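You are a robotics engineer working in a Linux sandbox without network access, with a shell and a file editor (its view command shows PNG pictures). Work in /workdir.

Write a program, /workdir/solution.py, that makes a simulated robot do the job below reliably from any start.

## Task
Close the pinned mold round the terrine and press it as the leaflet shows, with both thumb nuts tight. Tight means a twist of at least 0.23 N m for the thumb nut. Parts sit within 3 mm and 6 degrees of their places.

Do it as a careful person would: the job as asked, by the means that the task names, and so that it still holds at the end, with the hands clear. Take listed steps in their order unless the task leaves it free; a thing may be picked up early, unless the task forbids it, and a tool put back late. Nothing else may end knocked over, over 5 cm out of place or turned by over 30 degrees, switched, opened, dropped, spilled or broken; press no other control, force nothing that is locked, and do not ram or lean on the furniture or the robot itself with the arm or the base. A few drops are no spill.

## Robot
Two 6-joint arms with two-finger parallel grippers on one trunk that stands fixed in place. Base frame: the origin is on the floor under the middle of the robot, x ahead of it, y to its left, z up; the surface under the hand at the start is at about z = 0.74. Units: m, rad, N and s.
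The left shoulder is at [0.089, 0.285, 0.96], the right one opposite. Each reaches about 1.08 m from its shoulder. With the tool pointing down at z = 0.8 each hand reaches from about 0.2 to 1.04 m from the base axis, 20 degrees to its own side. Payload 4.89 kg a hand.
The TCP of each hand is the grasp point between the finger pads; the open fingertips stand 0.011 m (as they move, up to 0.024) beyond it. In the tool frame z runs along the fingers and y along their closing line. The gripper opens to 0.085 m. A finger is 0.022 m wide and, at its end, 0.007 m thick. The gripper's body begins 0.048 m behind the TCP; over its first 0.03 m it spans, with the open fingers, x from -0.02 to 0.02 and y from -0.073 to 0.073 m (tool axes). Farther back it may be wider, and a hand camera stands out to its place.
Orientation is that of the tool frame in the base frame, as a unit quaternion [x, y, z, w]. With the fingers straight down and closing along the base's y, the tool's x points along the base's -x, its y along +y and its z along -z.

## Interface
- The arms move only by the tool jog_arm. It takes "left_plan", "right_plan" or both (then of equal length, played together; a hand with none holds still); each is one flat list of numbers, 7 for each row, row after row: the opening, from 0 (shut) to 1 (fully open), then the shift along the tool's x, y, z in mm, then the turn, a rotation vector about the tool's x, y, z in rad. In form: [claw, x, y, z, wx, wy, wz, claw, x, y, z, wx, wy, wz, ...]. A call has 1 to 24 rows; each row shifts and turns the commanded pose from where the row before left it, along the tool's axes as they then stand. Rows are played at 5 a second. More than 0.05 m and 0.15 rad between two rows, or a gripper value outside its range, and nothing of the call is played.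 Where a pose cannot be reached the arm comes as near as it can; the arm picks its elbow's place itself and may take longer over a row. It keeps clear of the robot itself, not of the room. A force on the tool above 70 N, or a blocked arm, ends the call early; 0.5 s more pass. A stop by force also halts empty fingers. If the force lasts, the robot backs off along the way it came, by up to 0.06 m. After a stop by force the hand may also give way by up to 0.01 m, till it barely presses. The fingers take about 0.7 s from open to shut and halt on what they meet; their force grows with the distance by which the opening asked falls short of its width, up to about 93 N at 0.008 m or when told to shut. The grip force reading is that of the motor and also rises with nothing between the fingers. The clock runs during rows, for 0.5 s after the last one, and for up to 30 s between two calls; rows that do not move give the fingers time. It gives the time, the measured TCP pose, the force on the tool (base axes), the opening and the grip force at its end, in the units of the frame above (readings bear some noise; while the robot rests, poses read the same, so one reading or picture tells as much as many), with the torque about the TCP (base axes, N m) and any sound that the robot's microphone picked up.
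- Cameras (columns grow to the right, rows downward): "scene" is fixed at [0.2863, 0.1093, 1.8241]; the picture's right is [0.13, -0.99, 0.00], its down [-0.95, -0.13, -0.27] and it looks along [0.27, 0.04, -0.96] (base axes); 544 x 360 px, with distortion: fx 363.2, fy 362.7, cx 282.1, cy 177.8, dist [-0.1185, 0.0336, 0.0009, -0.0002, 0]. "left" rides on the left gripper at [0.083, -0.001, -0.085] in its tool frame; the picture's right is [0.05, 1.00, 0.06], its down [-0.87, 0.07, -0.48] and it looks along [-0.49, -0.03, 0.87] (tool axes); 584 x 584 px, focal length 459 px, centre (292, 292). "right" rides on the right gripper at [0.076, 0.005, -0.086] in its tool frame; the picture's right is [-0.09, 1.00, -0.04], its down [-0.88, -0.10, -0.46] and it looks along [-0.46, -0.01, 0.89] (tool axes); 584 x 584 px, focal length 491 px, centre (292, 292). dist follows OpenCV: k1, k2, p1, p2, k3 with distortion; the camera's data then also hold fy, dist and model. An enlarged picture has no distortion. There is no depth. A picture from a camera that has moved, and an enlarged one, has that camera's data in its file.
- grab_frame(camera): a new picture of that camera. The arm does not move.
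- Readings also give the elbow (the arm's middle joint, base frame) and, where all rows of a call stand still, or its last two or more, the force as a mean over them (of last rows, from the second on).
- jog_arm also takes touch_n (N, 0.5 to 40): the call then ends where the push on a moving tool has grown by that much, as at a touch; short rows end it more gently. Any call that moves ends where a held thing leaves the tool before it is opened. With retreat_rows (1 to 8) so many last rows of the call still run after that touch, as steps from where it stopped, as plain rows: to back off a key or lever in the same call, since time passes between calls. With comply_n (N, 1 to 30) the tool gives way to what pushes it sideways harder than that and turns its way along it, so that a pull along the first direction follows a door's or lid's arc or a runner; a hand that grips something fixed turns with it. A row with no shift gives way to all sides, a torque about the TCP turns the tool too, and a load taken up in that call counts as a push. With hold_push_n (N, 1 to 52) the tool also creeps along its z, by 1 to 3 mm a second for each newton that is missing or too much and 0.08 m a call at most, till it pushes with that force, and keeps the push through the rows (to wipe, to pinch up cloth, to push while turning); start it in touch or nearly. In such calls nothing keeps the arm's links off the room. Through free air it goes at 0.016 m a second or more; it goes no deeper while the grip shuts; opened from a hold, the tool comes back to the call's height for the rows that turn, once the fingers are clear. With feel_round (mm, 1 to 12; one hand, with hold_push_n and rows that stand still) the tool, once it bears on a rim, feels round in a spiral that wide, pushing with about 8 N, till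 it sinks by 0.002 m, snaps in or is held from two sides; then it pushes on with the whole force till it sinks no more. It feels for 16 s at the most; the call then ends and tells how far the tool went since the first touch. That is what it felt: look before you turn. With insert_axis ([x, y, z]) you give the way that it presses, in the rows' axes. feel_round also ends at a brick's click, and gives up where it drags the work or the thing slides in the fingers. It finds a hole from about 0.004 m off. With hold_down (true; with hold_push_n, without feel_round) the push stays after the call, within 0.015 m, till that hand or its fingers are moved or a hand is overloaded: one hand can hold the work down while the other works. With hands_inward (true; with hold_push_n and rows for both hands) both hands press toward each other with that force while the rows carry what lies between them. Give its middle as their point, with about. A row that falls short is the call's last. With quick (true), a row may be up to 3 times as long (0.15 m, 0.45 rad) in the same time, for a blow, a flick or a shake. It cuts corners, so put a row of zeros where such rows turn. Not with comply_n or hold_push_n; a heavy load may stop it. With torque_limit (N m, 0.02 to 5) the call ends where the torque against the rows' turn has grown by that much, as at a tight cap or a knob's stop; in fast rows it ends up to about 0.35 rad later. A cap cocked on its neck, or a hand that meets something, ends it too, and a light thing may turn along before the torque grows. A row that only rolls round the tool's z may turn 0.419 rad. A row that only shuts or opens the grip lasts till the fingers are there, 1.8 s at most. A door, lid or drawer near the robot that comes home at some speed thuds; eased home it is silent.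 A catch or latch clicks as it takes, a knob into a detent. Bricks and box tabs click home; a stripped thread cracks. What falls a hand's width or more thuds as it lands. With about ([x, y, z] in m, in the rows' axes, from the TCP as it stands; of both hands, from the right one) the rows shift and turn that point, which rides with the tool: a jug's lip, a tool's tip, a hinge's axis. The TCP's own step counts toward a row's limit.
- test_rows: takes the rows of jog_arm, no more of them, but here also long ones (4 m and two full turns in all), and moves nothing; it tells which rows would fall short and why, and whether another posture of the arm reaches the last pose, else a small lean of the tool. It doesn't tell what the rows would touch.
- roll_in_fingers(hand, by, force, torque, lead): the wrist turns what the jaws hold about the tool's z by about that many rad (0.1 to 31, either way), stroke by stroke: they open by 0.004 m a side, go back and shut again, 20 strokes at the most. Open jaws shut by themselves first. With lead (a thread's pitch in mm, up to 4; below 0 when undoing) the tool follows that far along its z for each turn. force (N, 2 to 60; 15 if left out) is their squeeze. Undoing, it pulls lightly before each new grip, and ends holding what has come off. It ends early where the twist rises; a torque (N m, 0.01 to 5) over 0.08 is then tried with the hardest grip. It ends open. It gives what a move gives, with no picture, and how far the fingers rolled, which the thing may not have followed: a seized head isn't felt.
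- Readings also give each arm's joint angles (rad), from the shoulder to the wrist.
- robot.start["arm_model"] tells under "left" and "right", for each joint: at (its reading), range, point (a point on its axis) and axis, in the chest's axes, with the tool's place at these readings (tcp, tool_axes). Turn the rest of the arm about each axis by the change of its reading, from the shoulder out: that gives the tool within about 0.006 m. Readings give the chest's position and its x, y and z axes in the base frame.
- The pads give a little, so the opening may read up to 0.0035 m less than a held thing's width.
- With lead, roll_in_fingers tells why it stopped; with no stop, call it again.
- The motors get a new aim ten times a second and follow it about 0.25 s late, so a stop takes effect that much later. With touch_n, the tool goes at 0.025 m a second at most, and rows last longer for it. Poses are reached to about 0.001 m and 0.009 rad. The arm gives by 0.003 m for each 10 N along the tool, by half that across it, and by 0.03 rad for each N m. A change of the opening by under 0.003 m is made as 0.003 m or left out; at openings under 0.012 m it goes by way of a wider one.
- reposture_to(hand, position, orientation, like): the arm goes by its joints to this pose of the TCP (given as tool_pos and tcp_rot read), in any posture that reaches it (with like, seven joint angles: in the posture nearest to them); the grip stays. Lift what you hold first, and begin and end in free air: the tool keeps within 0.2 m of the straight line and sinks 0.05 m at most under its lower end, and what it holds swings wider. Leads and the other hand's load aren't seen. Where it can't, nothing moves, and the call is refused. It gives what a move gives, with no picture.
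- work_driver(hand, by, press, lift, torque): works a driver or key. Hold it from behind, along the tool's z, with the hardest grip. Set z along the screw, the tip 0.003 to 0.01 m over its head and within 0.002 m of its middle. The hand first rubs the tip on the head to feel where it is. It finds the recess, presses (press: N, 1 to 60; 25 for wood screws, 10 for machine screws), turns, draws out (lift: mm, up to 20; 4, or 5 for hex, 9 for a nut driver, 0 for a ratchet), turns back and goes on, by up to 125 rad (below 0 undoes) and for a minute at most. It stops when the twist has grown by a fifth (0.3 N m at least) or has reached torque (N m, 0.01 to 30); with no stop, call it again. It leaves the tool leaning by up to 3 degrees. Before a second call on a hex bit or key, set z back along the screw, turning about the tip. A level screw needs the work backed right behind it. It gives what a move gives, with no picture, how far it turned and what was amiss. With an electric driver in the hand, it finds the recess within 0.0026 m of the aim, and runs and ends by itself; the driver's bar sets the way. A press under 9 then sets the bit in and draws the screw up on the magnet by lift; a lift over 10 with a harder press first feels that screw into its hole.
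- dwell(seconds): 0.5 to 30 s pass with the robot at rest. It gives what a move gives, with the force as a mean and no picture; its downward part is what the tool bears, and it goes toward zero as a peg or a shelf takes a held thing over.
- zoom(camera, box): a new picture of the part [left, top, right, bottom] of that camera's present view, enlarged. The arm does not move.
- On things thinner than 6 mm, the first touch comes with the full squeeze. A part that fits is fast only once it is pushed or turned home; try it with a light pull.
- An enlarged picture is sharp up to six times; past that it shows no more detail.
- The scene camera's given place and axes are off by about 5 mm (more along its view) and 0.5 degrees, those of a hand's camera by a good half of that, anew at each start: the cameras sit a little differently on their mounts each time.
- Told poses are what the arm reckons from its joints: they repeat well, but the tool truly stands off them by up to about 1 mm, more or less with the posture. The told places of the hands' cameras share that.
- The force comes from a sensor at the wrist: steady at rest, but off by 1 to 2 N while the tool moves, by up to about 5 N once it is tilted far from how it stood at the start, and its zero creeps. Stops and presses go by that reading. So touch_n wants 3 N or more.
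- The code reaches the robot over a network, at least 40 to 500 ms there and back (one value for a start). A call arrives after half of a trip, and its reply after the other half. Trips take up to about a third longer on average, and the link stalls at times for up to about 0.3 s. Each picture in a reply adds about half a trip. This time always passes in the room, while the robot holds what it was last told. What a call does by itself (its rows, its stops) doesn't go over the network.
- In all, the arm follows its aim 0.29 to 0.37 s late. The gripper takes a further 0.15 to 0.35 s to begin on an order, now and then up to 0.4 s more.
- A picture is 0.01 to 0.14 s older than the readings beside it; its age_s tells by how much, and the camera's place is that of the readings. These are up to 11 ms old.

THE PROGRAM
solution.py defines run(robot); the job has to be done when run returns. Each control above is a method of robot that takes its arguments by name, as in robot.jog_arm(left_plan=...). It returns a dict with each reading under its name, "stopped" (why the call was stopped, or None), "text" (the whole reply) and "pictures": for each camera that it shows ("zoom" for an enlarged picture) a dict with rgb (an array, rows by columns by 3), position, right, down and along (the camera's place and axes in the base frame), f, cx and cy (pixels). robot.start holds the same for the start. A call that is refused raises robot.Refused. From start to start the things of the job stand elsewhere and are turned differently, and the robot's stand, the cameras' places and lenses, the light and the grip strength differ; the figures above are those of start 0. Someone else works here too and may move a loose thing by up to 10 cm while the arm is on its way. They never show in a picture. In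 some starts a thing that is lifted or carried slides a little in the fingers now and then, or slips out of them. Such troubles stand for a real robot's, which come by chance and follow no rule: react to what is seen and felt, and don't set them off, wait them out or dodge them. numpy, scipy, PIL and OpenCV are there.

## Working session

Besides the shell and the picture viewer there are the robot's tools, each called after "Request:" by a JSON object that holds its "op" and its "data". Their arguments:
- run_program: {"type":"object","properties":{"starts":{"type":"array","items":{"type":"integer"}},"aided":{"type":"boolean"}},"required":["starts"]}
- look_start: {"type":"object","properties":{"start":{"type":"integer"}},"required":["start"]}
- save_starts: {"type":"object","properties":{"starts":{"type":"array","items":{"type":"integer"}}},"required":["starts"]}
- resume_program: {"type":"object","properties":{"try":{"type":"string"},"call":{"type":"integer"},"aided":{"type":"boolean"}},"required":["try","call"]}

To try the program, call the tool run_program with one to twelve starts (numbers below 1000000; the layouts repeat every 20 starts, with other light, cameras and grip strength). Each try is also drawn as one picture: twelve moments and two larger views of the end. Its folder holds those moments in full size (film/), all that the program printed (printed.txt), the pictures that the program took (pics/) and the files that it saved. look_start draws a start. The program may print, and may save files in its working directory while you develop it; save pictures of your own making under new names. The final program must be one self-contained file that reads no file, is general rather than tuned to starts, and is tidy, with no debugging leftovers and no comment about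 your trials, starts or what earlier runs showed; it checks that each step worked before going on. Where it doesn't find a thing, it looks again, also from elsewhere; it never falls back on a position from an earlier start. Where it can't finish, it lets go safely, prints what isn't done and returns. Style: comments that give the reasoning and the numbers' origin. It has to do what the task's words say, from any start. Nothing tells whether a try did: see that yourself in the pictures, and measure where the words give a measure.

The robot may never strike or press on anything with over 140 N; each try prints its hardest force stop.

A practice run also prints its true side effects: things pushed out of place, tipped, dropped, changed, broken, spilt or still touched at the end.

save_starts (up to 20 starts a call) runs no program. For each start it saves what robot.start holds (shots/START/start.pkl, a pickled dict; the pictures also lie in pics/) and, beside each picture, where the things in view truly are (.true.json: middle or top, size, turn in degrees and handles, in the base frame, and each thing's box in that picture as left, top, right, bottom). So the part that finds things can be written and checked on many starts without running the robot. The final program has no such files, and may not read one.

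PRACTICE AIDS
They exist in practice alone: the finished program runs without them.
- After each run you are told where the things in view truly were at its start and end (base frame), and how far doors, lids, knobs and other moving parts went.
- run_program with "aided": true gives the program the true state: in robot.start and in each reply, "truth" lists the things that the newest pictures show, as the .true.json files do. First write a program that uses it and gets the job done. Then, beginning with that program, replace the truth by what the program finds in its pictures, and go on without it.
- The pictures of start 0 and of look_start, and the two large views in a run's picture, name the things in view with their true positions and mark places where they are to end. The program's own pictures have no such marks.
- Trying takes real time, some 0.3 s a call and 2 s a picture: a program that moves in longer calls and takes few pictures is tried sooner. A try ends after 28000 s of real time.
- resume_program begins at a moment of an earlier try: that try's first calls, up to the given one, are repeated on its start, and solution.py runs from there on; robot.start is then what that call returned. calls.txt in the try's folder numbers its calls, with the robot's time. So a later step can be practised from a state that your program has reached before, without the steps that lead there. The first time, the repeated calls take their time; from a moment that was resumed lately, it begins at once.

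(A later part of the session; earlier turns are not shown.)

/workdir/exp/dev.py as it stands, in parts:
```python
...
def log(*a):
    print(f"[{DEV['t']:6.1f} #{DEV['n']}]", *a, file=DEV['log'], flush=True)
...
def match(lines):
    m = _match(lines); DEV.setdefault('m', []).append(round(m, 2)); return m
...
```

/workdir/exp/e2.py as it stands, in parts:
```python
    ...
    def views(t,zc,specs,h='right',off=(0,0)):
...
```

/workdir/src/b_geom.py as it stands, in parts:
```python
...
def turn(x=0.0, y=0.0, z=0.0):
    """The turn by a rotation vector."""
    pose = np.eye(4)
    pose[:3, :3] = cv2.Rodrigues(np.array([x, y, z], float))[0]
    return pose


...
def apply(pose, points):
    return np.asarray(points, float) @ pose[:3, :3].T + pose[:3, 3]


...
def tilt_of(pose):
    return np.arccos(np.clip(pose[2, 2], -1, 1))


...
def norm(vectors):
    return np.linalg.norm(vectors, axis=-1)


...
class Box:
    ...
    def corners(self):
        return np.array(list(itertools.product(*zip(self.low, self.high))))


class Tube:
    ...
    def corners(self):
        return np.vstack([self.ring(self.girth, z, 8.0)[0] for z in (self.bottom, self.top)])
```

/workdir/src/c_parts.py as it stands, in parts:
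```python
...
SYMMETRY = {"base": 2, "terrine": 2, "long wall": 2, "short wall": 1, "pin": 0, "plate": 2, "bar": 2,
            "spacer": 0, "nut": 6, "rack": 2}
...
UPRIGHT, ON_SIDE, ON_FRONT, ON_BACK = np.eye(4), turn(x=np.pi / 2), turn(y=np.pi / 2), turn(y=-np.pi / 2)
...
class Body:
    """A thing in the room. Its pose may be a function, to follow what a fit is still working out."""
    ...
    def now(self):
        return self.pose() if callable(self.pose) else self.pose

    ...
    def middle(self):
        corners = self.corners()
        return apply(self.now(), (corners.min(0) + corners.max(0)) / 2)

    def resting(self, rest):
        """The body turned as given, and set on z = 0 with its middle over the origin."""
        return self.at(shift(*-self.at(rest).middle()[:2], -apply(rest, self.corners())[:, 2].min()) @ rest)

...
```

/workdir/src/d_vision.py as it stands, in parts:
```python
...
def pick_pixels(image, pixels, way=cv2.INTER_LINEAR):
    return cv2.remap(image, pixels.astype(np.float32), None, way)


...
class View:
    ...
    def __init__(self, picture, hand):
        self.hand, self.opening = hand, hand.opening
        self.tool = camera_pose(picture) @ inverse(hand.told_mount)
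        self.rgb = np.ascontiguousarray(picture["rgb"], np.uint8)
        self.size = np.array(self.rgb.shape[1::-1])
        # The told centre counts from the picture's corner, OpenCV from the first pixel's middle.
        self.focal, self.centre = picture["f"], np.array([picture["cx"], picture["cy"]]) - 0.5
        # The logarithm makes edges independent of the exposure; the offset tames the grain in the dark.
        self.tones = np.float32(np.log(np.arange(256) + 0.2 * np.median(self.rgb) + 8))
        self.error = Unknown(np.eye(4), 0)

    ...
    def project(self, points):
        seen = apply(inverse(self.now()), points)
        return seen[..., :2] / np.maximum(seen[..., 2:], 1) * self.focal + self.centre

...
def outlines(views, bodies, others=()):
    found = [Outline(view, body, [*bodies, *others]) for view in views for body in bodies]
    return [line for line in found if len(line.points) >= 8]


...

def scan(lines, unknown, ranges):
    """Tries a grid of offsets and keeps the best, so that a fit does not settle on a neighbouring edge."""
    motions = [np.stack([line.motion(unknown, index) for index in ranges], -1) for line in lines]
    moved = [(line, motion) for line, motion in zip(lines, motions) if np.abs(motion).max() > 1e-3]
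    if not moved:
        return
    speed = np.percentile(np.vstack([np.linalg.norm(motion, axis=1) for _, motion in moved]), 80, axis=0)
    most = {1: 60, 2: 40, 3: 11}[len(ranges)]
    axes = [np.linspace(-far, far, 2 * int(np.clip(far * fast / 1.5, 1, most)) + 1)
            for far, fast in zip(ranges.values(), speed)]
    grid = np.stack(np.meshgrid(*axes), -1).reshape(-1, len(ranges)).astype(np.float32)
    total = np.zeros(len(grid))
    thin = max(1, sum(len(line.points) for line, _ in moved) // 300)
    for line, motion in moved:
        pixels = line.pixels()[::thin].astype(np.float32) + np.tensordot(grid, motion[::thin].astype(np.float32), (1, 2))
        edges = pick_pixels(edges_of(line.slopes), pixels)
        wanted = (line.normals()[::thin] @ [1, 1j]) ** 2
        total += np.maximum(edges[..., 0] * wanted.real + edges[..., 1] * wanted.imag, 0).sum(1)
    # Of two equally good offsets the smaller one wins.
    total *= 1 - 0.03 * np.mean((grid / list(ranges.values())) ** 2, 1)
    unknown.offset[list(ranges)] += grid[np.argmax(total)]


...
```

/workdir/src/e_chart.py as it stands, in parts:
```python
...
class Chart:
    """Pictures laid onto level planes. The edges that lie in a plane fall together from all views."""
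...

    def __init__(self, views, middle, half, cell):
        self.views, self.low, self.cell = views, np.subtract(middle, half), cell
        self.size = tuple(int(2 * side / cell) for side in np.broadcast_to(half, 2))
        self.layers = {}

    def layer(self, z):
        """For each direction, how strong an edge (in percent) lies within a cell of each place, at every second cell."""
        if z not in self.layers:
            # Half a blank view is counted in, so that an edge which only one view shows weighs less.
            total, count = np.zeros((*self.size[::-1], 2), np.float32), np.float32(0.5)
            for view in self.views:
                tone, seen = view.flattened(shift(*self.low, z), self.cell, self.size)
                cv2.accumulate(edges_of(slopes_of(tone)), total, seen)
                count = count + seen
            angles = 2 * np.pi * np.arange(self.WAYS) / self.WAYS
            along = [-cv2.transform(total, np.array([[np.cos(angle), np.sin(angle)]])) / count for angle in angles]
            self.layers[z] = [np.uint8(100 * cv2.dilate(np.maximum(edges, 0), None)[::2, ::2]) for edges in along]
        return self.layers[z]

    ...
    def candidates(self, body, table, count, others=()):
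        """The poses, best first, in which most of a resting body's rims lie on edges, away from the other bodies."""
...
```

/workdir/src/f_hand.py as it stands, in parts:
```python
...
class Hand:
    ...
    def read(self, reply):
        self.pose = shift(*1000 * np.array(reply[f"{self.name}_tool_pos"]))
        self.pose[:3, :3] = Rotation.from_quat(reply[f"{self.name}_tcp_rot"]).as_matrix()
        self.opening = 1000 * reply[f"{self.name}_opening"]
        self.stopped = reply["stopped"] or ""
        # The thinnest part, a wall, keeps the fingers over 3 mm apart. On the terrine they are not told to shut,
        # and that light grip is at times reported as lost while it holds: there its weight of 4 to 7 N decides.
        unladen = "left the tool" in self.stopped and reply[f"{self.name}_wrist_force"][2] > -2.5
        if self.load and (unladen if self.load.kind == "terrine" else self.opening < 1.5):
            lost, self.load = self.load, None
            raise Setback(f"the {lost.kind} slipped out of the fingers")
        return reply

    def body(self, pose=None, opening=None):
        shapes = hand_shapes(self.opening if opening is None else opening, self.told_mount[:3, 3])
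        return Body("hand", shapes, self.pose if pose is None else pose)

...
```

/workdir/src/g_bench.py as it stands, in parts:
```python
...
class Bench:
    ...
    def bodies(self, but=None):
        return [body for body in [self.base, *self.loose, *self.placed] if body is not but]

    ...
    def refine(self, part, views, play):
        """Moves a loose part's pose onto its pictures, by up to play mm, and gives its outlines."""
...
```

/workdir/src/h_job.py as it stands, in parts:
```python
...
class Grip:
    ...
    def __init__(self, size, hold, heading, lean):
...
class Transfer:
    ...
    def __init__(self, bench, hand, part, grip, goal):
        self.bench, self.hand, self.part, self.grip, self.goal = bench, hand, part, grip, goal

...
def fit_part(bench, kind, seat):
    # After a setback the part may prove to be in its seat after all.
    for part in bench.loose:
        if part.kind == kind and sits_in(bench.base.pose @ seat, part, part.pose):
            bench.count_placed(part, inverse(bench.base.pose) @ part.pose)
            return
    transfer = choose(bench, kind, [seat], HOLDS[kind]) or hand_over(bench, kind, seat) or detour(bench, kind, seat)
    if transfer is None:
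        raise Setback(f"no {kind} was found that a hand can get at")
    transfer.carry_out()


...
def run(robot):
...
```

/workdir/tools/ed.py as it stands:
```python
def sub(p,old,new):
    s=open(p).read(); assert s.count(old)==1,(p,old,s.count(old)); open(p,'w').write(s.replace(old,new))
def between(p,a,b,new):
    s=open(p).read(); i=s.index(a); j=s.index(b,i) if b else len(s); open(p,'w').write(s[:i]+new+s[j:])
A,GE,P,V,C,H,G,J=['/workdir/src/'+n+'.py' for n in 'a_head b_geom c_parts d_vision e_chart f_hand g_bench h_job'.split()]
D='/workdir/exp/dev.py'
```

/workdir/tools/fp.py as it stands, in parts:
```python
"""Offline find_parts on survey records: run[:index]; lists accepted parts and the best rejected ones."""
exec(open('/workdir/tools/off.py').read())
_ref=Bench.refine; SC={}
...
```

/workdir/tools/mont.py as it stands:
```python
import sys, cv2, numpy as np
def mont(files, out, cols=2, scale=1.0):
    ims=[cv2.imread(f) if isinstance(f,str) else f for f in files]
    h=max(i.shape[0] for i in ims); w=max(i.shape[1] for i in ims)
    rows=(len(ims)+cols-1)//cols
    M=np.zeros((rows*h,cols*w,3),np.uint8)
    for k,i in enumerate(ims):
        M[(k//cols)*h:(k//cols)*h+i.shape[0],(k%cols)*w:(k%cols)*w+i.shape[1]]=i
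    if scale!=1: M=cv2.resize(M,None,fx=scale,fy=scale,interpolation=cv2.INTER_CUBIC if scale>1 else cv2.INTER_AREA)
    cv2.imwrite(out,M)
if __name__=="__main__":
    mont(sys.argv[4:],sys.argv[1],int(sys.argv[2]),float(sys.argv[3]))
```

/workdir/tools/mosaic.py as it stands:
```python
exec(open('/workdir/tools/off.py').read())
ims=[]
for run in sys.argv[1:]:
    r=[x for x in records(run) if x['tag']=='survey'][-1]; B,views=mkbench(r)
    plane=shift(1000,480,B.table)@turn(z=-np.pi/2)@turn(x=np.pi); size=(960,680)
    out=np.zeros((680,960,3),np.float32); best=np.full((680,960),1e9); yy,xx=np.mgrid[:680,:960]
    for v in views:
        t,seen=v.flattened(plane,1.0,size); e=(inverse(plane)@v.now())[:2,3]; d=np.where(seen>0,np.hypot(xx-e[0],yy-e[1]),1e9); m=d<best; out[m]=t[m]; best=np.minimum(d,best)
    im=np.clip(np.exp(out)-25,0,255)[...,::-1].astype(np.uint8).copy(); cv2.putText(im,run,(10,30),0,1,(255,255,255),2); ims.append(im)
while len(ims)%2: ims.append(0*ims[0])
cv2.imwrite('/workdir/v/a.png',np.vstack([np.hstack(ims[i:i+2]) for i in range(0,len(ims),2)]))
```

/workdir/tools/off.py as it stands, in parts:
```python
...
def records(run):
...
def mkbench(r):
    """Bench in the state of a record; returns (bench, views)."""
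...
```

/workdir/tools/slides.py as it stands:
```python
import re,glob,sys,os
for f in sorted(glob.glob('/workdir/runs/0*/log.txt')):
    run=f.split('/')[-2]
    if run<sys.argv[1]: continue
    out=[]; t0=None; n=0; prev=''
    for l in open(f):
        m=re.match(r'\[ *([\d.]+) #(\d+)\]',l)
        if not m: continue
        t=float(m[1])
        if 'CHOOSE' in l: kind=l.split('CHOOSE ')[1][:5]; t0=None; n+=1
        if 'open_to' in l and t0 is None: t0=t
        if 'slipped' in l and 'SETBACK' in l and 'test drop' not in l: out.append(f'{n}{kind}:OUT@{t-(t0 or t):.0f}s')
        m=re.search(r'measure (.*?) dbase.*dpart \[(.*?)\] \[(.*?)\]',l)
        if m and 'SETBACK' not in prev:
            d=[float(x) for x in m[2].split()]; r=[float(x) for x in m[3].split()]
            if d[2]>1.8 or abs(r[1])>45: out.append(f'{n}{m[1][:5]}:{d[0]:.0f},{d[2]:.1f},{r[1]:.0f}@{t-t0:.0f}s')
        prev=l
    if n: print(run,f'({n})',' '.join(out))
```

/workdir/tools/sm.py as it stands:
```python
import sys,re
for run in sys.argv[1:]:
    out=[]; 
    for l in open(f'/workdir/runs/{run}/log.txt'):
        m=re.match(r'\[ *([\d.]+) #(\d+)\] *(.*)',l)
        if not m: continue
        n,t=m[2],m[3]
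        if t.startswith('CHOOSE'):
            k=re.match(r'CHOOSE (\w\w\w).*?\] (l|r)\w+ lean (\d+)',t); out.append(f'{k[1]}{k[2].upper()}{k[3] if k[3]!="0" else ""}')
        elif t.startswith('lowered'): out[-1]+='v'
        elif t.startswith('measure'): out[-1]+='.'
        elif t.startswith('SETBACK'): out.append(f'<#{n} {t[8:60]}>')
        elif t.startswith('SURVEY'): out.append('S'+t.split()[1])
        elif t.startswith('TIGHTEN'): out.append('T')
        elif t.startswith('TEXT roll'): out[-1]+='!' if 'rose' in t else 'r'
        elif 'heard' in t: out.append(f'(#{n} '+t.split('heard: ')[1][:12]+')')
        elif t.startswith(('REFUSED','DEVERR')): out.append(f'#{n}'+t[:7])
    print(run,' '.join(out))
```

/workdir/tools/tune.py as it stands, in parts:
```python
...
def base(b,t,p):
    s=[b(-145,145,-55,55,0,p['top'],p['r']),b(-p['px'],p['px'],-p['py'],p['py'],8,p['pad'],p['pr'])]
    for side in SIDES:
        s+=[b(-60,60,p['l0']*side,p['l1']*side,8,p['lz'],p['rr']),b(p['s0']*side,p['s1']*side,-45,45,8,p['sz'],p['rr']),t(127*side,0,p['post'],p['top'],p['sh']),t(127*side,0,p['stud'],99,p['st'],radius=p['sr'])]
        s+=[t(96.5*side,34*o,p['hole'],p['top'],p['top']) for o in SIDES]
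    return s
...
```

```bash
cd /workdir && python3 tools/slides.py 020; python3 tools/sm.py 020_start{0,1,2,5,6,7,8,9} | sed 's/was found that a hand can get at//g; s/ out of the fingers//g' | cut -c1-520; grep -h DROP runs/020_start*/log.txt | cut -c1-80 | tr '\n' ';'; python3 tools/mosaic.py 020_start{0,1,2,5}
```

```text
020_start0 (9) 
020_start1 (12) 10pin:1,-1.5,-49@5s
020_start2 (5) 1terri:OUT@2s 2terri:OUT@7s 4long :OUT@7s
020_start5 (12) 5short:OUT@2s
020_start6 (10) 5long :OUT@6s
020_start7 (4) 
020_start8 (12) 
020_start9 (14) 3long :OUT@2s 6short:-1,-0.6,-53@7s
020_start0 S16 terR...v lonL...v lonL <#125 test drop long wall> S14 shoL10 (#190 thud) <#192 test drop short wall> S13 shoL10..v shoL90 shoR10 <#296 test drop short wall> S12 shoL70 <#352 the short wall is not where it was> S12 shoL70 <#411 the short wall is not where it was> S12 <#464 GIVEUP short wall>
020_start1 S16 terR...v lonL...v lonL..v shoL10..v shoL10..v pinR <#188 test drop pin> S11 pinR...v.v.v.v..v.v.v.v.v..v <#313 the pin does not go in> S11 pinR...v.v..v.v.v.v.v.v.v.v <#440 the pin does not go in> S11 <#497 GIVEUP pin> pinR <#504 the right hand met something on its way> S11 pinR..v pinR..v S9 <#654 no pin > S9 S9 <#754 no pin > S9 S9 <#854 no pin > S9 <#904 GIVEUP pin> plaR10 <#916 test drop plate> S9 S8 <#1018 no plate > S8 S9 <#1118 no plate > S8 <#1168 GIVEUP plate>
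020_start2 S16 terR <#71 the terrine slipped> S16 terR (#134 thud) <#134 the terrine slipped> S16 terR...v lonL (#220 thud) <#220 the long wall slipped> S15 lonL...v S14 <#351 no long wall > S14 S14 <#451 no long wall > S14 S14 <#551 no long wall > S14 <#601 GIVEUP long wall>
020_start5 S16 terR..v lonL...v lonL...v shoL10..v shoL20 <#161 the short wall slipped> S12 shoL90 shoR10..v pinL..v pinR..v pinL....v pinR..v plaR <#353 test drop plate> S7 S7 <#456 no plate > S7 S7 <#556 no plate > S7 <#606 GIVEUP plate>
020_start6 S16 terR <#68 the terrine is not where it was> S16 terR. <#137 the right hand met something on its way> S16 terR...v lonL..v lonL (#253 thud) <#253 the long wall slipped> S14 lonR90 lonL...v shoR10..v shoL20 (#383 thud) <#386 test drop short wall> S12 S11 <#490 no short wall > S12 shoR70 <#544 the short wall is not where it was> S12 <#597 GIVEUP short wall>
020_start7 S16 terR...v lonL (#96 thud) <#98 test drop long wall> S15 lonL. <#163 the left hand met something on its way> S15 lonL. <#233 the left hand met something on its way> S15 <#290 GIVEUP long wall>
020_start8 S16 terR <#68 the terrine is not where it was> S16 terR..v lonL...v lonL...v shoL10..v shoL10...v pinR..v pinR..v pinR..v pinR..v plaR..v barL <#362 test drop bar> S5 S5 <#464 no bar > S6 S5 <#564 no bar > S5 <#614 GIVEUP bar>
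020_start9 S16 terR...v lonL...v lonL <#120 the long wall slipped> S14 lonL...v shoL10..v shoL32..v pinL (#249 thud) <#251 test drop pin> S11 pinL..v pinR <#337 test drop pin> S10 pinR..v.v.v.v.v.v.v.v.v.v <#453 the pin does not go in> S10 pinR..v.v.v.v.v.v.v.v.v.v <#575 the pin does not go in> S10 <#633 GIVEUP pin> pinR...v S9 <#707 no pin > S9 S9 <#807 no pin > S9 S9 <#907 no pin > S9 <#957 GIVEUP pin> plaR <#962 the plate is not where it was> S9 plaR (#1024 thud) <#1026 test drop plate> S9 S9 <#1128 no plate > S
[ 214.7 #123] DROP long wall 0.91 [494.  79. 873.];[ 324.7 #190] DROP short wall 0.34 [544. 228. 986.];[ 507.3 #294] DROP short wall 0.98 [414.   9. 929.];[ 335.9 #186] DROP pin 0.85 [344. -47. 960.];[1360.6 #914] DROP plate 0.32 [449. -16. 967.];[ 707.5 #351] DROP plate 0.48 [460. -40. 932.];[ 767.3 #384] DROP short wall 0.34 [609. -95. 985.];[ 173.8 #96] DROP long wall 0.3 [480.  47. 986.];[ 754.6 #360] DROP bar 0.58 [484. -21. 945.];[ 507.1 #249] DROP pin 0.5 [518.  62. 986.];[ 670.5 #335] DROP pin 0.93 [359. -67. 931.];[1807.1 #1024] DROP plate 0.06 [439.  -3. 935.];
```

View /workdir/v/a.png

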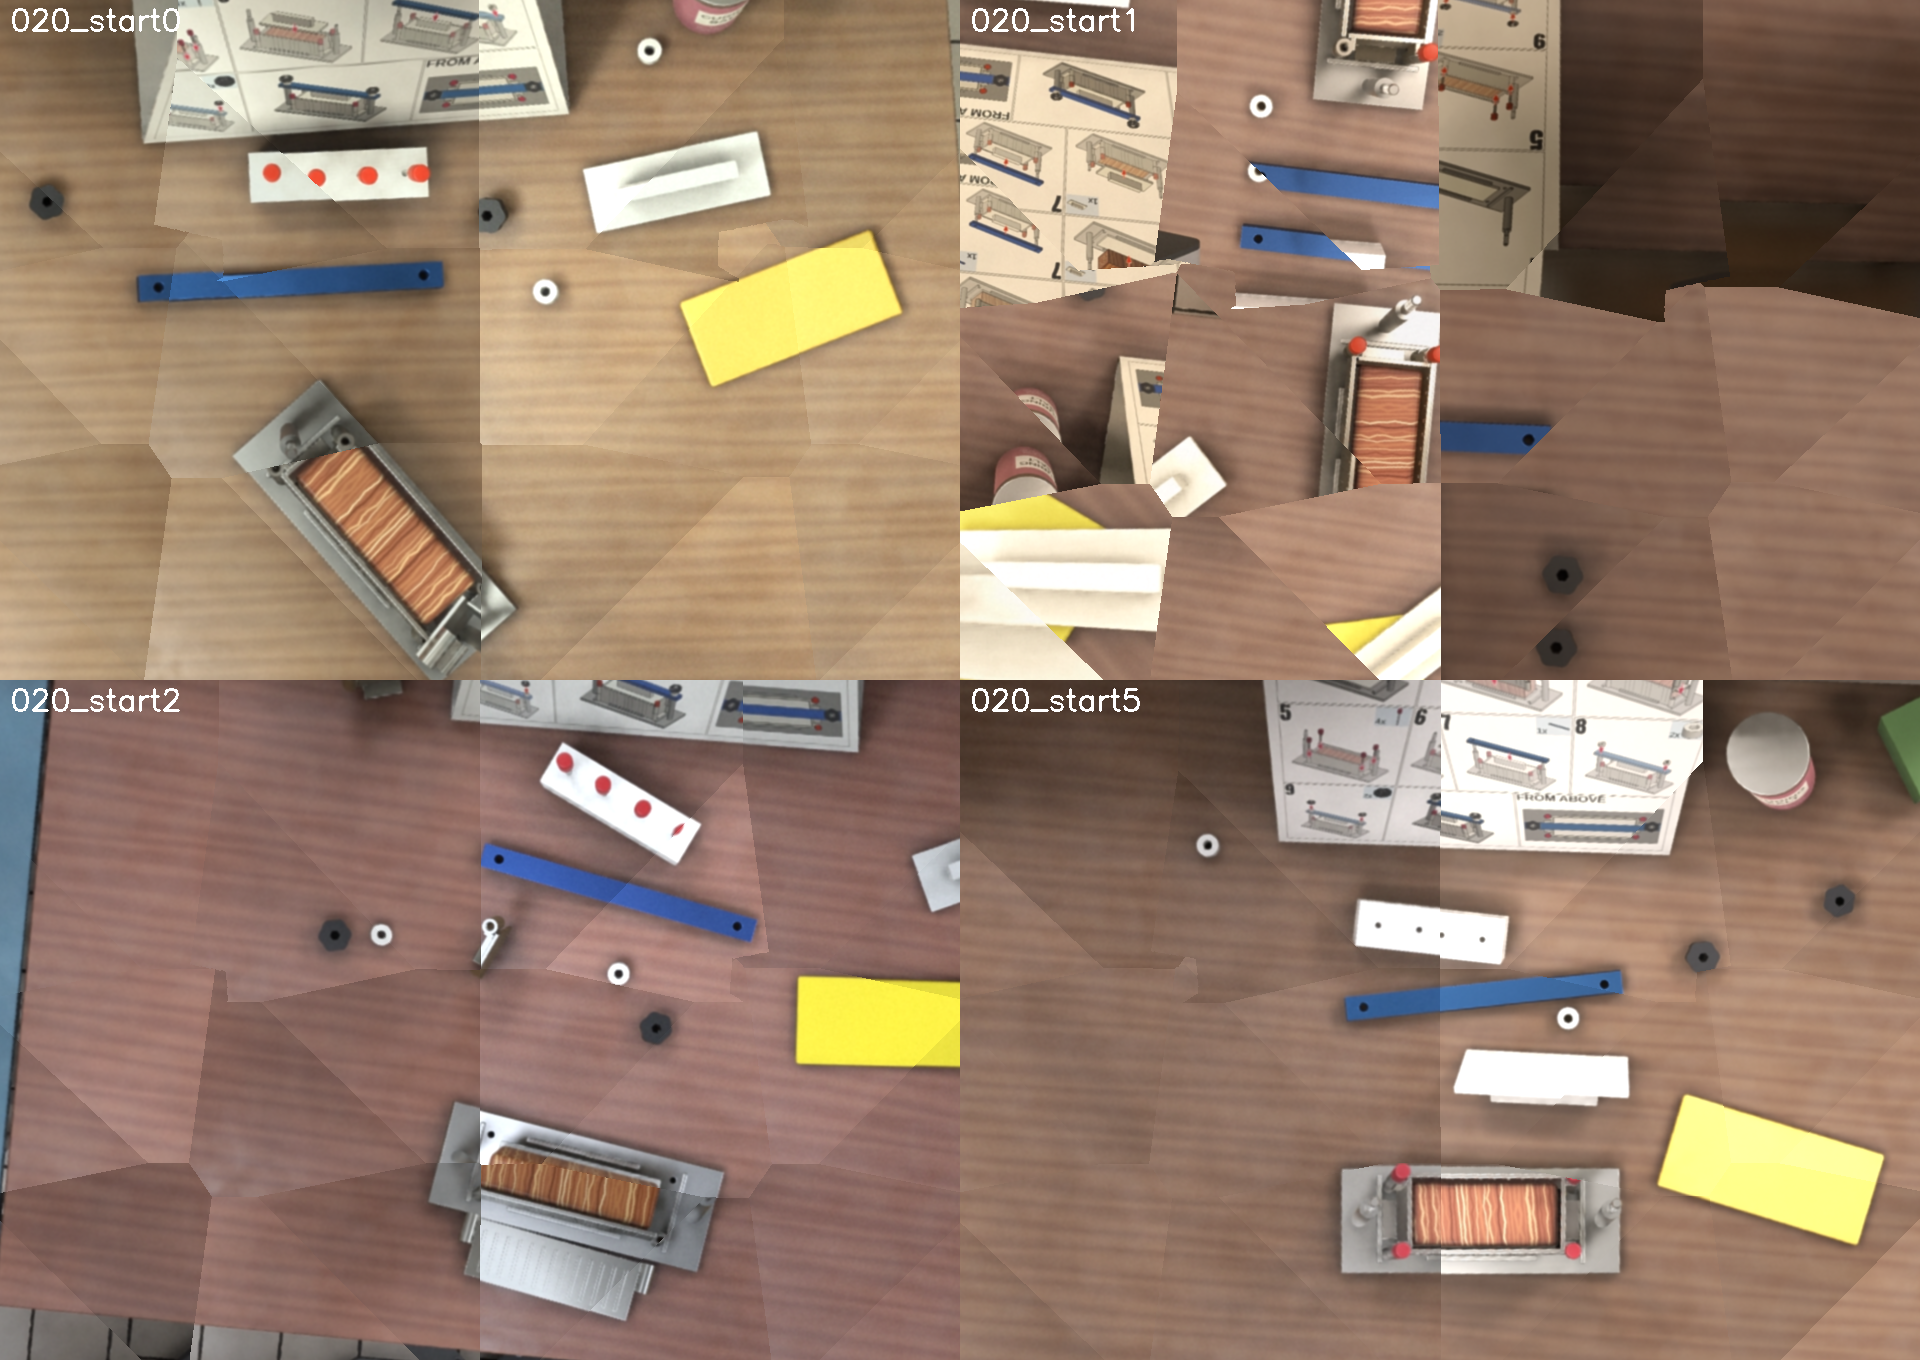

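```bash
cd /workdir; cat tools/off.py; ls runs/020_start1/pics | tail -3; ls runs/020_start1/pics | wc -l
```

```text
import sys, pickle, glob, time, os
for f in sorted(glob.glob('/workdir/src/*.py')): exec(compile(open(f).read(),f,'exec'))
sys.path.insert(0,'/workdir/tools')
from mont import mont
np.set_printoptions(precision=2,suppress=True,linewidth=200)
class FakeHand:
    def __init__(s,start,h):
        T=shift(*1000*np.array(start[h+'_tool_pos'])); T[:3,:3]=Rotation.from_quat(start[h+'_tcp_rot']).as_matrix()
        s.told_mount=inverse(T)@camera_pose(start['pictures'][h]); s.mount=Unknown(s.told_mount,[3,3,7,.006,.006,.006]); s.opening=85.1; s.name=h
def draw(view,lines,zoom=1):
    im=cv2.resize(view.rgb[...,::-1],None,fx=zoom,fy=zoom,interpolation=cv2.INTER_CUBIC)
    im=np.clip(im*min(2.0,110/np.median(im)),0,255).astype(np.uint8)
    for l in lines:
        if l.view is view:
            for p,w in zip(l.pixels(),l.support()): cv2.circle(im,tuple(np.round(((p+.5)*zoom-.5)*8).astype(int)),7,(0,255,0) if w>0.4 else (0,0,255),-1,cv2.LINE_AA,3)
    return im
import json, types
def records(run):
    d=f'/workdir/runs/{run}'
    files=dict(zip([int(l.split()[0]) for l in open(d+'/calls.txt') if 'zoom' in l],sorted(glob.glob(d+'/pics/*_zoom.png'))))
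    out=[]
    with open(d+'/rec.pkl','rb') as f:
        while True:
            try: r=pickle.load(f)
            except EOFError: break
            for v in r['views']: v['file']=files.get(v['n'])
            r['run']=run; out.append(r)
    return out
def mkview(v,hand=None):
    H=hand or types.SimpleNamespace(told_mount=v['told'],mount=Unknown(v['mount'],[3,3,7,.006,.006,.006]),name=v['h'])
    H.opening=v['opening']
    V=View(dict(v['pic'],rgb=cv2.imread(v['file'])[...,::-1]),H); V.error=Unknown(v['error'],0); V.truth=v['truth']; V.rgb=cv2.imread(v['file'])[...,::-1]
    return V

class FakeRobot:
    Refused=KeyError
    def __init__(s): s.start=pickle.load(open('/workdir/shots/0/start.pkl','rb'))
def mkbench(r):
    """Bench in the state of a record; returns (bench, views)."""
    B=Bench(FakeRobot()); H={h.name:h for h in B.hands}
    for v in r['views']:
        h=H[v['h']]; h.told_mount=v['told']; h.mount=Unknown(v['mount'],[3,3,7,.006,.006,.006])
    views=[mkview(v,H[v['h']]) for v in r['views']]
    if r.get('base') is not None:
        B.set_base(r['size'],r['base']); B.table=r['table']
        B.loose=[Body(k,B.shapes[k],p) for k,p in r['loose']]; B.placed=[Body(k,B.shapes[k],p) for k,p in r['placed']]
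    if 'clutter' in r: B.clutter=r['clutter']
    return B,views
997_zoom.png
999_zoom.json
999_zoom.png
1034
```

```bash
cd /workdir && sed -i "s|sorted(glob.glob(d+'/pics/\*_zoom.png'))|sorted(glob.glob(d+'/pics/*_zoom.png'),key=lambda f:(len(f),f))|" tools/off.py && cat > tools/near.py <<'EOF'
"""Two survey views of the neighbourhood of the base (or a point): run[:i][@x,y] ..."""
exec(open('/workdir/tools/off.py').read())
ims=[]
for arg in sys.argv[1:]:
    a,_,pt=arg.partition('@'); run,_,i=a.partition(':'); r=[x for x in records(run) if x['tag']=='survey'][int(i or -1)]; B,views=mkbench(r)
    c=apply(B.base.pose,[0,0,40])
    if pt: c[:2]=[float(x) for x in pt.split(',')]
    vs=sorted(views[::2],key=lambda v:norm(v.project(c)-[292,250]))[:2]
    for v in vs:
        p=v.project(c); im=cv2.getRectSubPix(np.ascontiguousarray(v.rgb[...,::-1]),(280,280),tuple(map(float,p))); im=cv2.resize(im,(400,400),interpolation=cv2.INTER_CUBIC); cv2.putText(im,a[4:],(5,18),0,.6,(255,255,0),2); ims.append(im)
while len(ims)%4: ims.append(0*ims[0])
cv2.imwrite('/workdir/v/a.png',np.vstack([np.hstack(ims[i:i+4]) for i in range(0,len(ims),4)]))
EOF
python3 tools/near.py 020_start0@390,40 020_start1:1@370,-20 020_start6 020_start7:1 020_start8@530,60 020_start9:3@370,-40
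```

```text
(no output)
```

View /workdir/v/a.png

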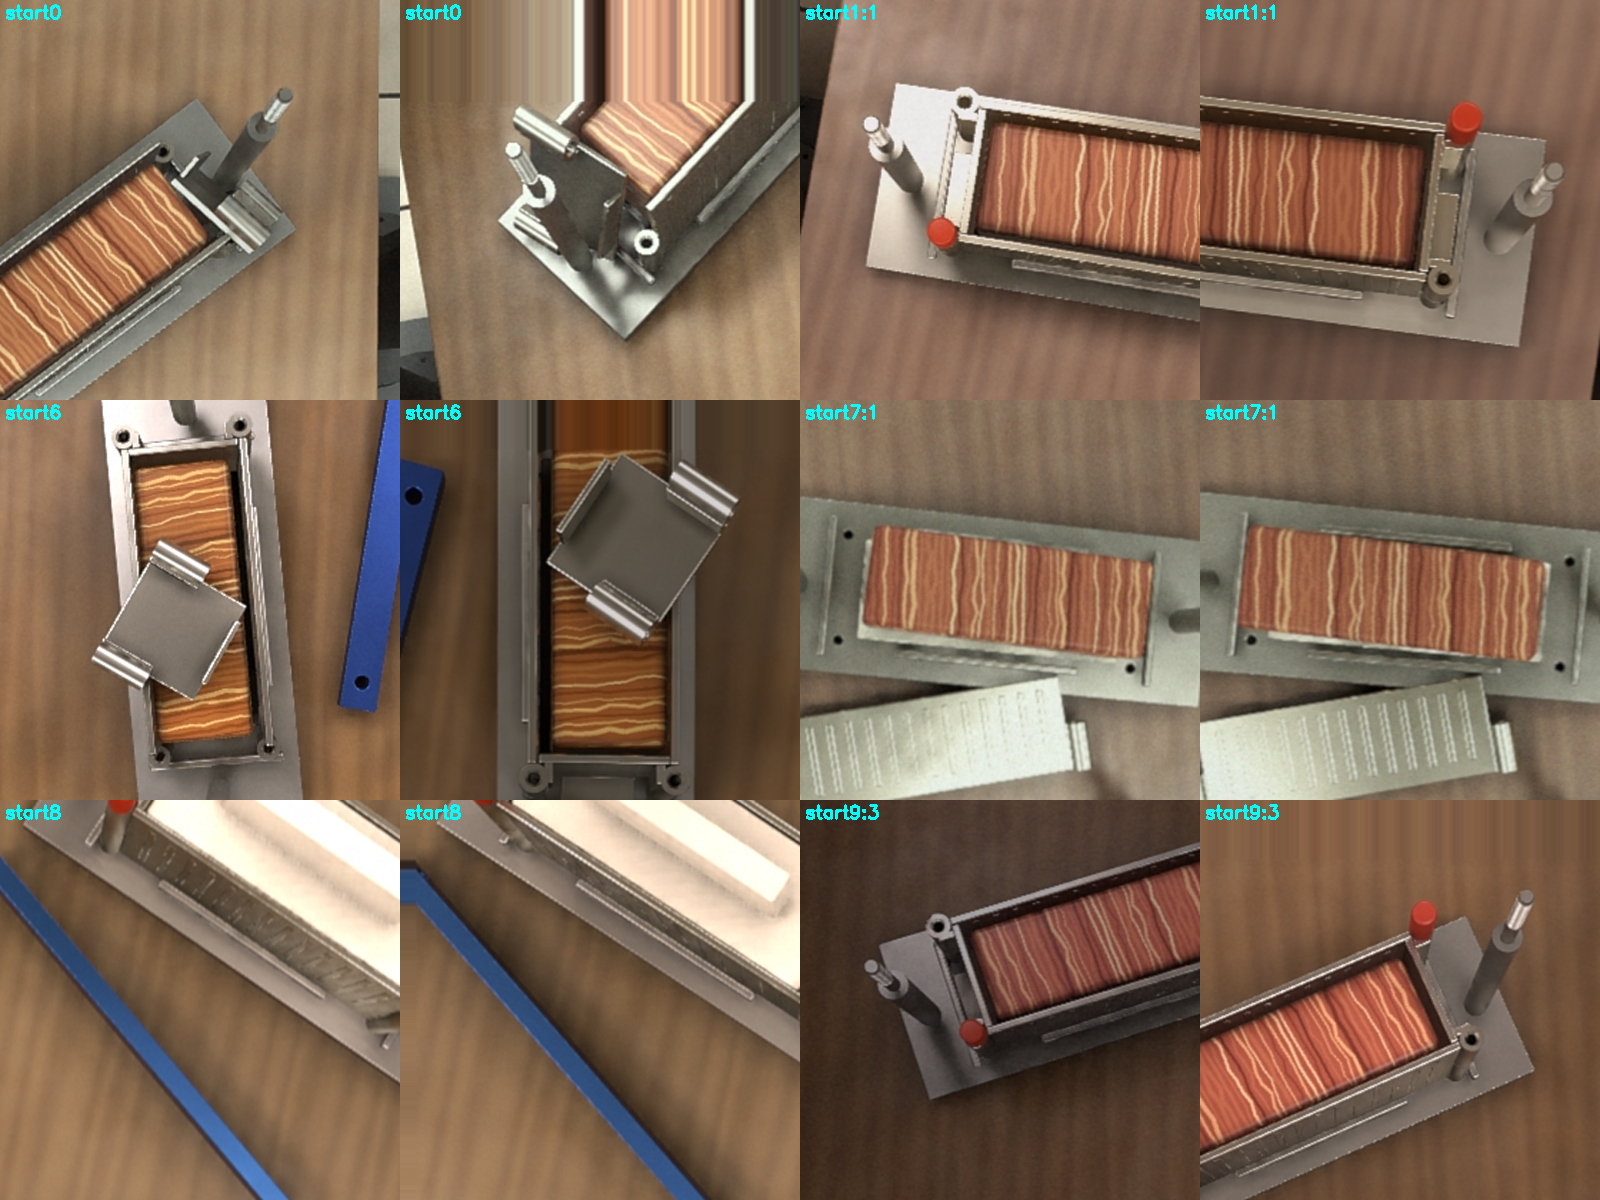

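```bash
cd /workdir && cp -r src /tmp/src_019
cat > /tmp/t1.py <<'EOF'
exec(open('/workdir/tools/off.py').read())
N={'long mold wall':'long','short mold wall':'short','mold pin':'pin','pressing plate':'plate','press bar':'bar'}
for arg,k in [('020_start2:3','long'),('020_start0:3','short'),('020_start1:1','pin'),('020_start1:-1','plate'),('020_start5:2','plate'),('020_start6:4','short'),('020_start8:2','bar'),('020_start9:2','pin'),('020_start9:-1','plate'),('018_start12:4','pin'),('018_start19:1','long'),('020_start7:1','long')]:
    run,_,i=arg.partition(':'); r=[x for x in records(run) if x['tag']=='survey'][int(i)]
    T={}
    for v in r['views']:
        for t in v['truth'] or []:
            if N.get(t['name'])==k: T[tuple(np.round(np.array(t['middle'])*1000-[0,0,r['table']]).astype(int).tolist())]=t
    print(arg,r['n'],k,list(T), len(r['placed']))
print(t)
EOF
python3 /tmp/t1.py
```

```text
Traceback (most recent call last):
  File "/tmp/t1.py", line 8, in <module>
    if N.get(t['name'])==k: T[tuple(np.round(np.array(t['middle'])*1000-[0,0,r['table']]).astype(int).tolist())]=t
                                                      ~^^^^^^^^^^
KeyError: 'middle'
```

```bash
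cd /workdir && head -c 500 shots/0/pics/000_scene.true.json 2>/dev/null || (f=$(find shots/0 -name '*.true.json' | head -1); head -c 500 $f)
```

```text
{"time_s": 0.0, "things": [{"name": "terrine press base", "centre": [0.47, 0.104, 0.814], "size": [0.304, 0.115, 0.149], "yaw": -139.0, "tilt": 0, "foot_top_z": [0.74, 0.889], "box": [251, 166, 340, 271]}, {"name": "pork terrine", "centre": [0.623, -0.177, 0.77], "size": [0.173, 0.061, 0.05], "yaw": 174.0, "tilt": 4, "foot_top_z": [0.74, 0.8], "box": [377, 163, 405, 209]}, {"name": "long mold wall", "centre": [0.57, 0.409, 0.772], "size": [0.217, 0.015, 0.065], "yaw": -79.0, "tilt": 0, "foot_top
```

```bash
cd /workdir && sed -i "s/t\['middle'\]/t['centre']/; s/\.tolist())\]=t/.tolist())+(t['tilt'],)]=t/; /^print(t)/d" /tmp/t1.py && python3 /tmp/t1.py
```

```text
020_start2:3 273 long [(412, -72, 6, 90), (713, 174, 29, 0)] 1
020_start0:3 348 short [(544, 170, 41, 0), (373, 40, 45, 90)] 4
020_start1:1 241 pin [(784, -22, 52, 2), (782, -65, 52, 2), (780, -108, 52, 2), (342, -47, 50, 0)] 5
020_start1:-1 1168 plate [(446, -21, 93, 8)] 7
020_start5:2 406 plate [(596, -106, 16, 127)] 9
020_start6:4 440 short [(545, -76, 82, 84), (553, 39, 42, 0)] 4
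020_start8:2 414 bar [(556, 89, 9, 90)] 10
020_start9:2 303 pin [(586, 58, 16, 87), (728, 23, 49, 2), (721, -16, 49, 2), (713, -56, 49, 2)] 5
020_start9:-1 1178 plate [(438, -3, 83, 0)] 7
018_start12:4 469 pin [(885, 60, 51, 1), (871, 19, 51, 2), (862, -22, 51, 2), (799, -42, 27, 108)] 5
018_start19:1 151 long [(630, 240, 33, 19), (655, 196, 33, 0)] 1
020_start7:1 150 long [(530, 153, 8, 87), (629, 350, 30, 0)] 1
```

```bash
cd /workdir && cat > tools/cases.py <<'EOF'
CASES=[('019_start53:1','long wall',(594,-121,13),(566,-106)),('020_start2:3','long wall',(412,-72,6),(462,-87)),('020_start0:3','short wall',(373,40,45),(414,9)),('020_start1:1','pin',(342,-47,50),(344,-47)),
('020_start1:-1','plate',(446,-21,93),(449,-16)),('020_start5:2','plate',(596,-106,16),(460,-40)),('020_start6:4','short wall',(545,-76,82),(609,-95)),('020_start8:2','bar',(556,89,9),(484,-21)),
('020_start9:2','pin',(586,58,16),(518,62)),('020_start9:-1','plate',(438,-3,83),(439,-3)),('018_start12:4','pin',(799,-42,27),(850,-62)),('018_start19:1','long wall',(630,240,33),(601,233)),('020_start7:1','long wall',(530,153,8),(480,47))]
def case(arg):
    run,_,i=arg.partition(':'); r=[x for x in records(run) if x['tag']=='survey'][int(i)]; return mkbench(r)
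EOF
cat > /tmp/t2.py <<'EOF'
exec(open('/workdir/tools/off.py').read()); exec(open('/workdir/tools/cases.py').read())
def slants(kind):
    if SYMMETRY[kind] in (0,6): return [turn(y=a) for a in np.radians(np.arange(0,181,15))]
    if kind=='short wall':
        n=70; z=1-2*np.arange(n)/(n-1); return [turn(y=np.arccos(c))@turn(z=2.4*i) for i,c in enumerate(z)]
    return [turn(y=p)@turn(x=a) for a in np.radians(np.arange(0,181 if kind=='plate' else 136 if kind!='bar' else 91,15)) for p in (0,-.09,.09)]
for arg,kind,true,at in [CASES[int(i)] for i in sys.argv[1:]]:
    B,views=case(arg); t0=time.time(); model=Body(kind,B.shapes[kind],None)
    B.loose=[p for p in B.loose if p.kind!=kind or (kind=='pin' and tilt_of(p.pose)<.3)]
    rad=norm(model.resting(UPRIGHT).corners()).max()
    ch=Chart(views[::2],at,160+rad*.8,1.4); C=[]
    for s in slants(kind):
        m=model.resting(s)
        for h in range(0,81,8): C+=ch.candidates(m,B.table+h,2)
    C.sort(key=lambda c:-c[0]); t1=time.time()-t0
    d=[norm(model.at(p).middle()-[0,0,B.table]-true) for _,p in C]
    rk=[i for i,x in enumerate(d) if x<10]
    out=[]
    for v,p in C[:40]:
        part=model.at(p); L=B.refine(part,ch.views,2.5); out.append((match(L)-.3/max(len(L),1),norm(part.middle()-[0,0,B.table]-true),np.degrees(tilt_of(part.pose))))
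    out.sort(reverse=True)
    print(arg,kind,f'{t1:.0f}s top {C[0][0]:.2f} true ranks',rk[:3],f'{C[rk[0]][0]:.2f}' if rk else '','| true',[f'{s:.2f}/{e:.0f}/{t:.0f}' for s,e,t in out if e<8][:2],'ghost',[f'{s:.2f}/{e:.0f}/{t:.0f}' for s,e,t in out if e>=8][:2],flush=True)
EOF
(OMP_NUM_THREADS=1 timeout 560 python3 /tmp/t2.py 0 2 4 6 8 10 > /tmp/o1 2>&1 &  OMP_NUM_THREADS=1 timeout 560 python3 /tmp/t2.py 1 3 5 7 9 11 > /tmp/o2 2>&1; wait); cat /tmp/o1 /tmp/o2
```

```text
019_start53:1 long wall 52s top 0.72 true ranks [1, 2, 6] 0.64 | true ['0.69/1/77', '0.60/4/84'] ghost ['0.62/103/0', '0.54/103/0']
020_start0:3 short wall 76s top 0.71 true ranks [170, 283, 344] 0.56 | true [] ghost ['0.58/114/88', '0.52/79/69']
020_start1:-1 plate 49s top 0.82 true ranks [75, 76, 92] 0.65 | true [] ghost ['0.71/46/165', '0.69/47/164']
020_start6:4 short wall 78s top 0.68 true ranks [42, 43, 54] 0.63 | true [] ghost ['0.61/80/89', '0.60/122/0']
020_start9:2 pin 7s top 0.76 true ranks [5, 50] 0.71 | true ['0.57/1/87'] ghost ['0.43/156/106', '0.43/134/91']
018_start12:4 pin 7s top 0.78 true ranks [49, 53, 72] 0.70 | true [] ghost ['0.65/84/105', '0.56/88/105']
020_start2:3 long wall 52s top 0.78 true ranks [0, 1, 2] 0.78 | true ['0.63/1/89', '0.57/4/90'] ghost ['0.52/11/89', '0.47/12/97']
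020_start1:1 pin 7s top 0.78 true ranks [47, 82, 283] 0.69 | true [] ghost ['0.57/61/89', '0.54/124/90']
020_start5:2 plate 43s top 0.84 true ranks [170, 322, 333] 0.64 | true [] ghost ['0.75/159/167', '0.74/159/165']
020_start8:2 bar 46s top 0.83 true ranks [0, 1, 5] 0.83 | true ['0.66/3/90', '0.48/3/79'] ghost ['0.48/9/89', '0.40/15/91']
020_start9:-1 plate 46s top 0.84 true ranks [1, 10, 11] 0.80 | true ['0.67/2/1', '0.67/2/1'] ghost ['0.82/32/180', '0.76/29/177']
018_start19:1 long wall 61s top 0.63 true ranks [1, 3, 7] 0.63 | true ['0.48/2/15', '0.41/2/30'] ghost ['0.47/52/0', '0.42/52/5']
```

```bash
cd /workdir && cat > /tmp/e3.py <<'EOF'
exec(open('/workdir/tools/ed.py').read())
sub(C,'''    def __init__(self, views, middle, half, cell):
        self.views, self.low, self.cell = views, np.subtract(middle, half), cell
        self.size = tuple(int(2 * side / cell) for side in np.broadcast_to(half, 2))
''','''    def __init__(self, views, middle, half, cell, known=()):
        self.views, self.low, self.cell = views, np.subtract(middle, half), cell
        self.size = tuple(int(2 * side / cell) for side in np.broadcast_to(half, 2))
        self.solids = [apply(body.now(), shape.corners()) for body in known for shape in body.shapes]
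''')
sub(C,'''            angles = 2 * np.pi * np.arange(self.WAYS)''','''            # Edges on, in or under a known body are left out.
            for corners in self.solids:
                if corners[:, 2].max() > z - 3:
                    hull = cv2.convexHull(np.int32((corners[:, :2] - self.low) / self.cell + 0.5))
                    cv2.polylines(cv2.fillConvexPoly(total, hull, 0), [hull], True, 0, 3)
            angles = 2 * np.pi * np.arange(self.WAYS)''')
EOF
python3 /tmp/e3.py; sed -i 's/160+rad\*.8,1.4)/160+rad*.8,1.4,B.bodies())/; s/np.degrees(tilt_of(part.pose))))/np.degrees(tilt_of(part.pose))*(1 if B.has_room(part) else -1)))/' /tmp/t2.py
sed -i "s/if p.kind!=kind or (kind=='pin' and tilt_of(p.pose)<.3)\]/if p.kind!=kind or (tilt_of(p.pose)<.1 and norm(p.middle()[:2]-true[:2])>30 and abs(p.pose[2,3]-B.table)<8)]/" /tmp/t2.py
(OMP_NUM_THREADS=1 timeout 560 python3 /tmp/t2.py 0 2 4 6 8 10 > /tmp/o1 2>&1 &  OMP_NUM_THREADS=1 timeout 560 python3 /tmp/t2.py 1 3 5 7 9 11 > /tmp/o2 2>&1; wait); cat /tmp/o1 /tmp/o2
```

```text
019_start53:1 long wall 54s top 0.64 true ranks [0, 1, 3] 0.64 | true ['0.69/1/77', '0.65/3/76'] ghost ['0.54/103/-0', '0.50/9/75']
020_start0:3 short wall 80s top 0.62 true ranks [42, 84, 122] 0.53 | true [] ghost ['0.42/169/90', '0.39/177/77']
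020_start1:-1 plate 52s top 0.78 true ranks [6, 8, 19] 0.65 | true ['0.41/5/150', '0.33/7/1'] ghost ['0.67/32/172', '0.56/29/177']
020_start6:4 short wall 78s top 0.65 true ranks [1, 4, 5] 0.63 | true ['0.45/3/92', '0.43/3/91'] ghost ['0.43/14/90', '0.36/58/82']
020_start9:2 pin 7s top 0.71 true ranks [0, 55] 0.71 | true ['0.57/1/87'] ghost ['0.43/213/90', '0.37/191/75']
018_start12:4 pin 7s top 0.75 true ranks [32, 60] 0.69 | true ['0.57/2/108'] ghost ['0.49/232/90', '0.47/216/90']
020_start2:3 long wall 55s top 0.68 true ranks [0, 1, 2] 0.68 | true ['0.63/1/89', '0.57/4/90'] ghost ['0.52/11/89', '0.47/12/91']
020_start1:1 pin 7s top 0.75 true ranks [2, 19] 0.69 | true ['0.65/3/0', '0.48/4/0'] ghost ['0.58/105/89', '0.57/105/90']
020_start5:2 plate 46s top 0.80 true ranks [31, 70, 77] 0.64 | true ['0.43/2/136'] ghost ['0.61/153/179', '0.60/152/178']
020_start8:2 bar 48s top 0.83 true ranks [0, 1, 5] 0.83 | true ['0.66/3/90', '0.48/3/79'] ghost ['0.48/9/89', '0.40/15/91']
020_start9:-1 plate 49s top 0.79 true ranks [2, 3, 14] 0.67 | true ['0.50/5/3', '0.50/5/3'] ghost ['0.62/26/170', '0.62/25/178']
018_start19:1 long wall 62s top 0.62 true ranks [0, 2, 17] 0.62 | true ['0.48/2/15', '0.27/8/0'] ghost ['0.44/53/-5', '0.44/52/-5']
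```

```bash
cd /workdir && cat > /tmp/e4.py <<'EOF'
exec(open('/workdir/tools/ed.py').read())
sub(V,'''def scan(lines, unknown, ranges):''','''def colour(lines):
    """The log colour in the middle of the outlined body's bulkiest shape, against that of the whole picture."""
    body = lines[0].body
    corners = max(body.shapes, key=lambda shape: np.prod(shape.high - shape.low)).corners()
    points = apply(body.now(), 0.4 * corners + 0.6 * corners.mean(0))
    views = [line.view for line in lines]
    return np.median([view.tones[pick_pixels(view.rgb, view.project(points)[None])] - view.tones[view.median] for view in views], (0, 1, 2))


def scan(lines, unknown, ranges):''')
sub(V,'''        self.tones = np.float32(np.log(np.arange(256) + 0.2 * np.median(self.rgb) + 8))
''','''        self.median = np.uint8(np.median(self.rgb[::4, ::4], (0, 1)))
        self.tones = np.float32(np.log(np.arange(256) + 0.2 * self.median[1] + 8))
''')
EOF
python3 /tmp/e4.py; cat > /tmp/t3.py <<'EOF'
exec(open('/workdir/tools/off.py').read())
D=collections.defaultdict(list); M=collections.defaultdict(list)
for run in ['020_start0','020_start2','020_start6','020_start7','020_start9','018_start16','018_start3','018_start4']:
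    R=[x for x in records(run) if x['tag']=='survey']; ref={}
    for r in R[:5]:
        B,views=mkbench(r)
        for p in B.loose:
            L=outlines(views[::2],[p],B.bodies(p))
            if match(L)<.55: continue
            c=colour(L)
            if p.kind not in ref: ref[p.kind]=c; M[p.kind].append(c)
            else: d=c-ref[p.kind]; D[p.kind+('F' if tilt_of(p.pose)>1 else '')].append((abs(d.mean()),norm(d-d.mean())))
for k,d in D.items(): print(k,len(d),np.percentile(d,[50,90,100],axis=0).T.ravel(), np.mean(M[k],0) if M[k] else '')
EOF
python3 /tmp/t3.py
```

```text
long wall 26 [0.12 0.77 1.02 0.05 0.25 0.38] [-0.45 -0.46 -0.53]
short wall 48 [0.06 0.31 1.2  0.03 0.16 0.23] [-0.32 -0.31 -0.36]
pin 125 [0.12 1.36 1.43 0.06 0.73 1.1 ] [-0.05 -0.57 -0.59]
nut 70 [0.05 0.14 0.22 0.02 0.06 0.07] [-0.53 -0.37 -0.23]
spacer 70 [0.08 0.26 0.41 0.02 0.06 0.17] [0.31 0.48 0.58]
bar 30 [0.08 1.15 1.33 0.02 0.5  0.58] [-0.91 -0.42  0.08]
rack 31 [0.07 1.23 1.68 0.1  0.67 1.09] [0.4  0.29 0.3 ]
plate 30 [0.03 0.07 2.06 0.01 0.02 0.12] [0.29 0.46 0.56]
terrine 4 [0.1  0.57 0.76 0.06 0.16 0.19] [ 0.19 -0.01 -0.15]
long wallF 12 [0.77 1.43 1.47 0.22 0.28 0.32] 
short wallF 1 [0.47 0.47 0.47 0.25 0.25 0.25] 
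pinF 5 [0.21 0.4  0.53 0.16 0.28 0.36] 
```

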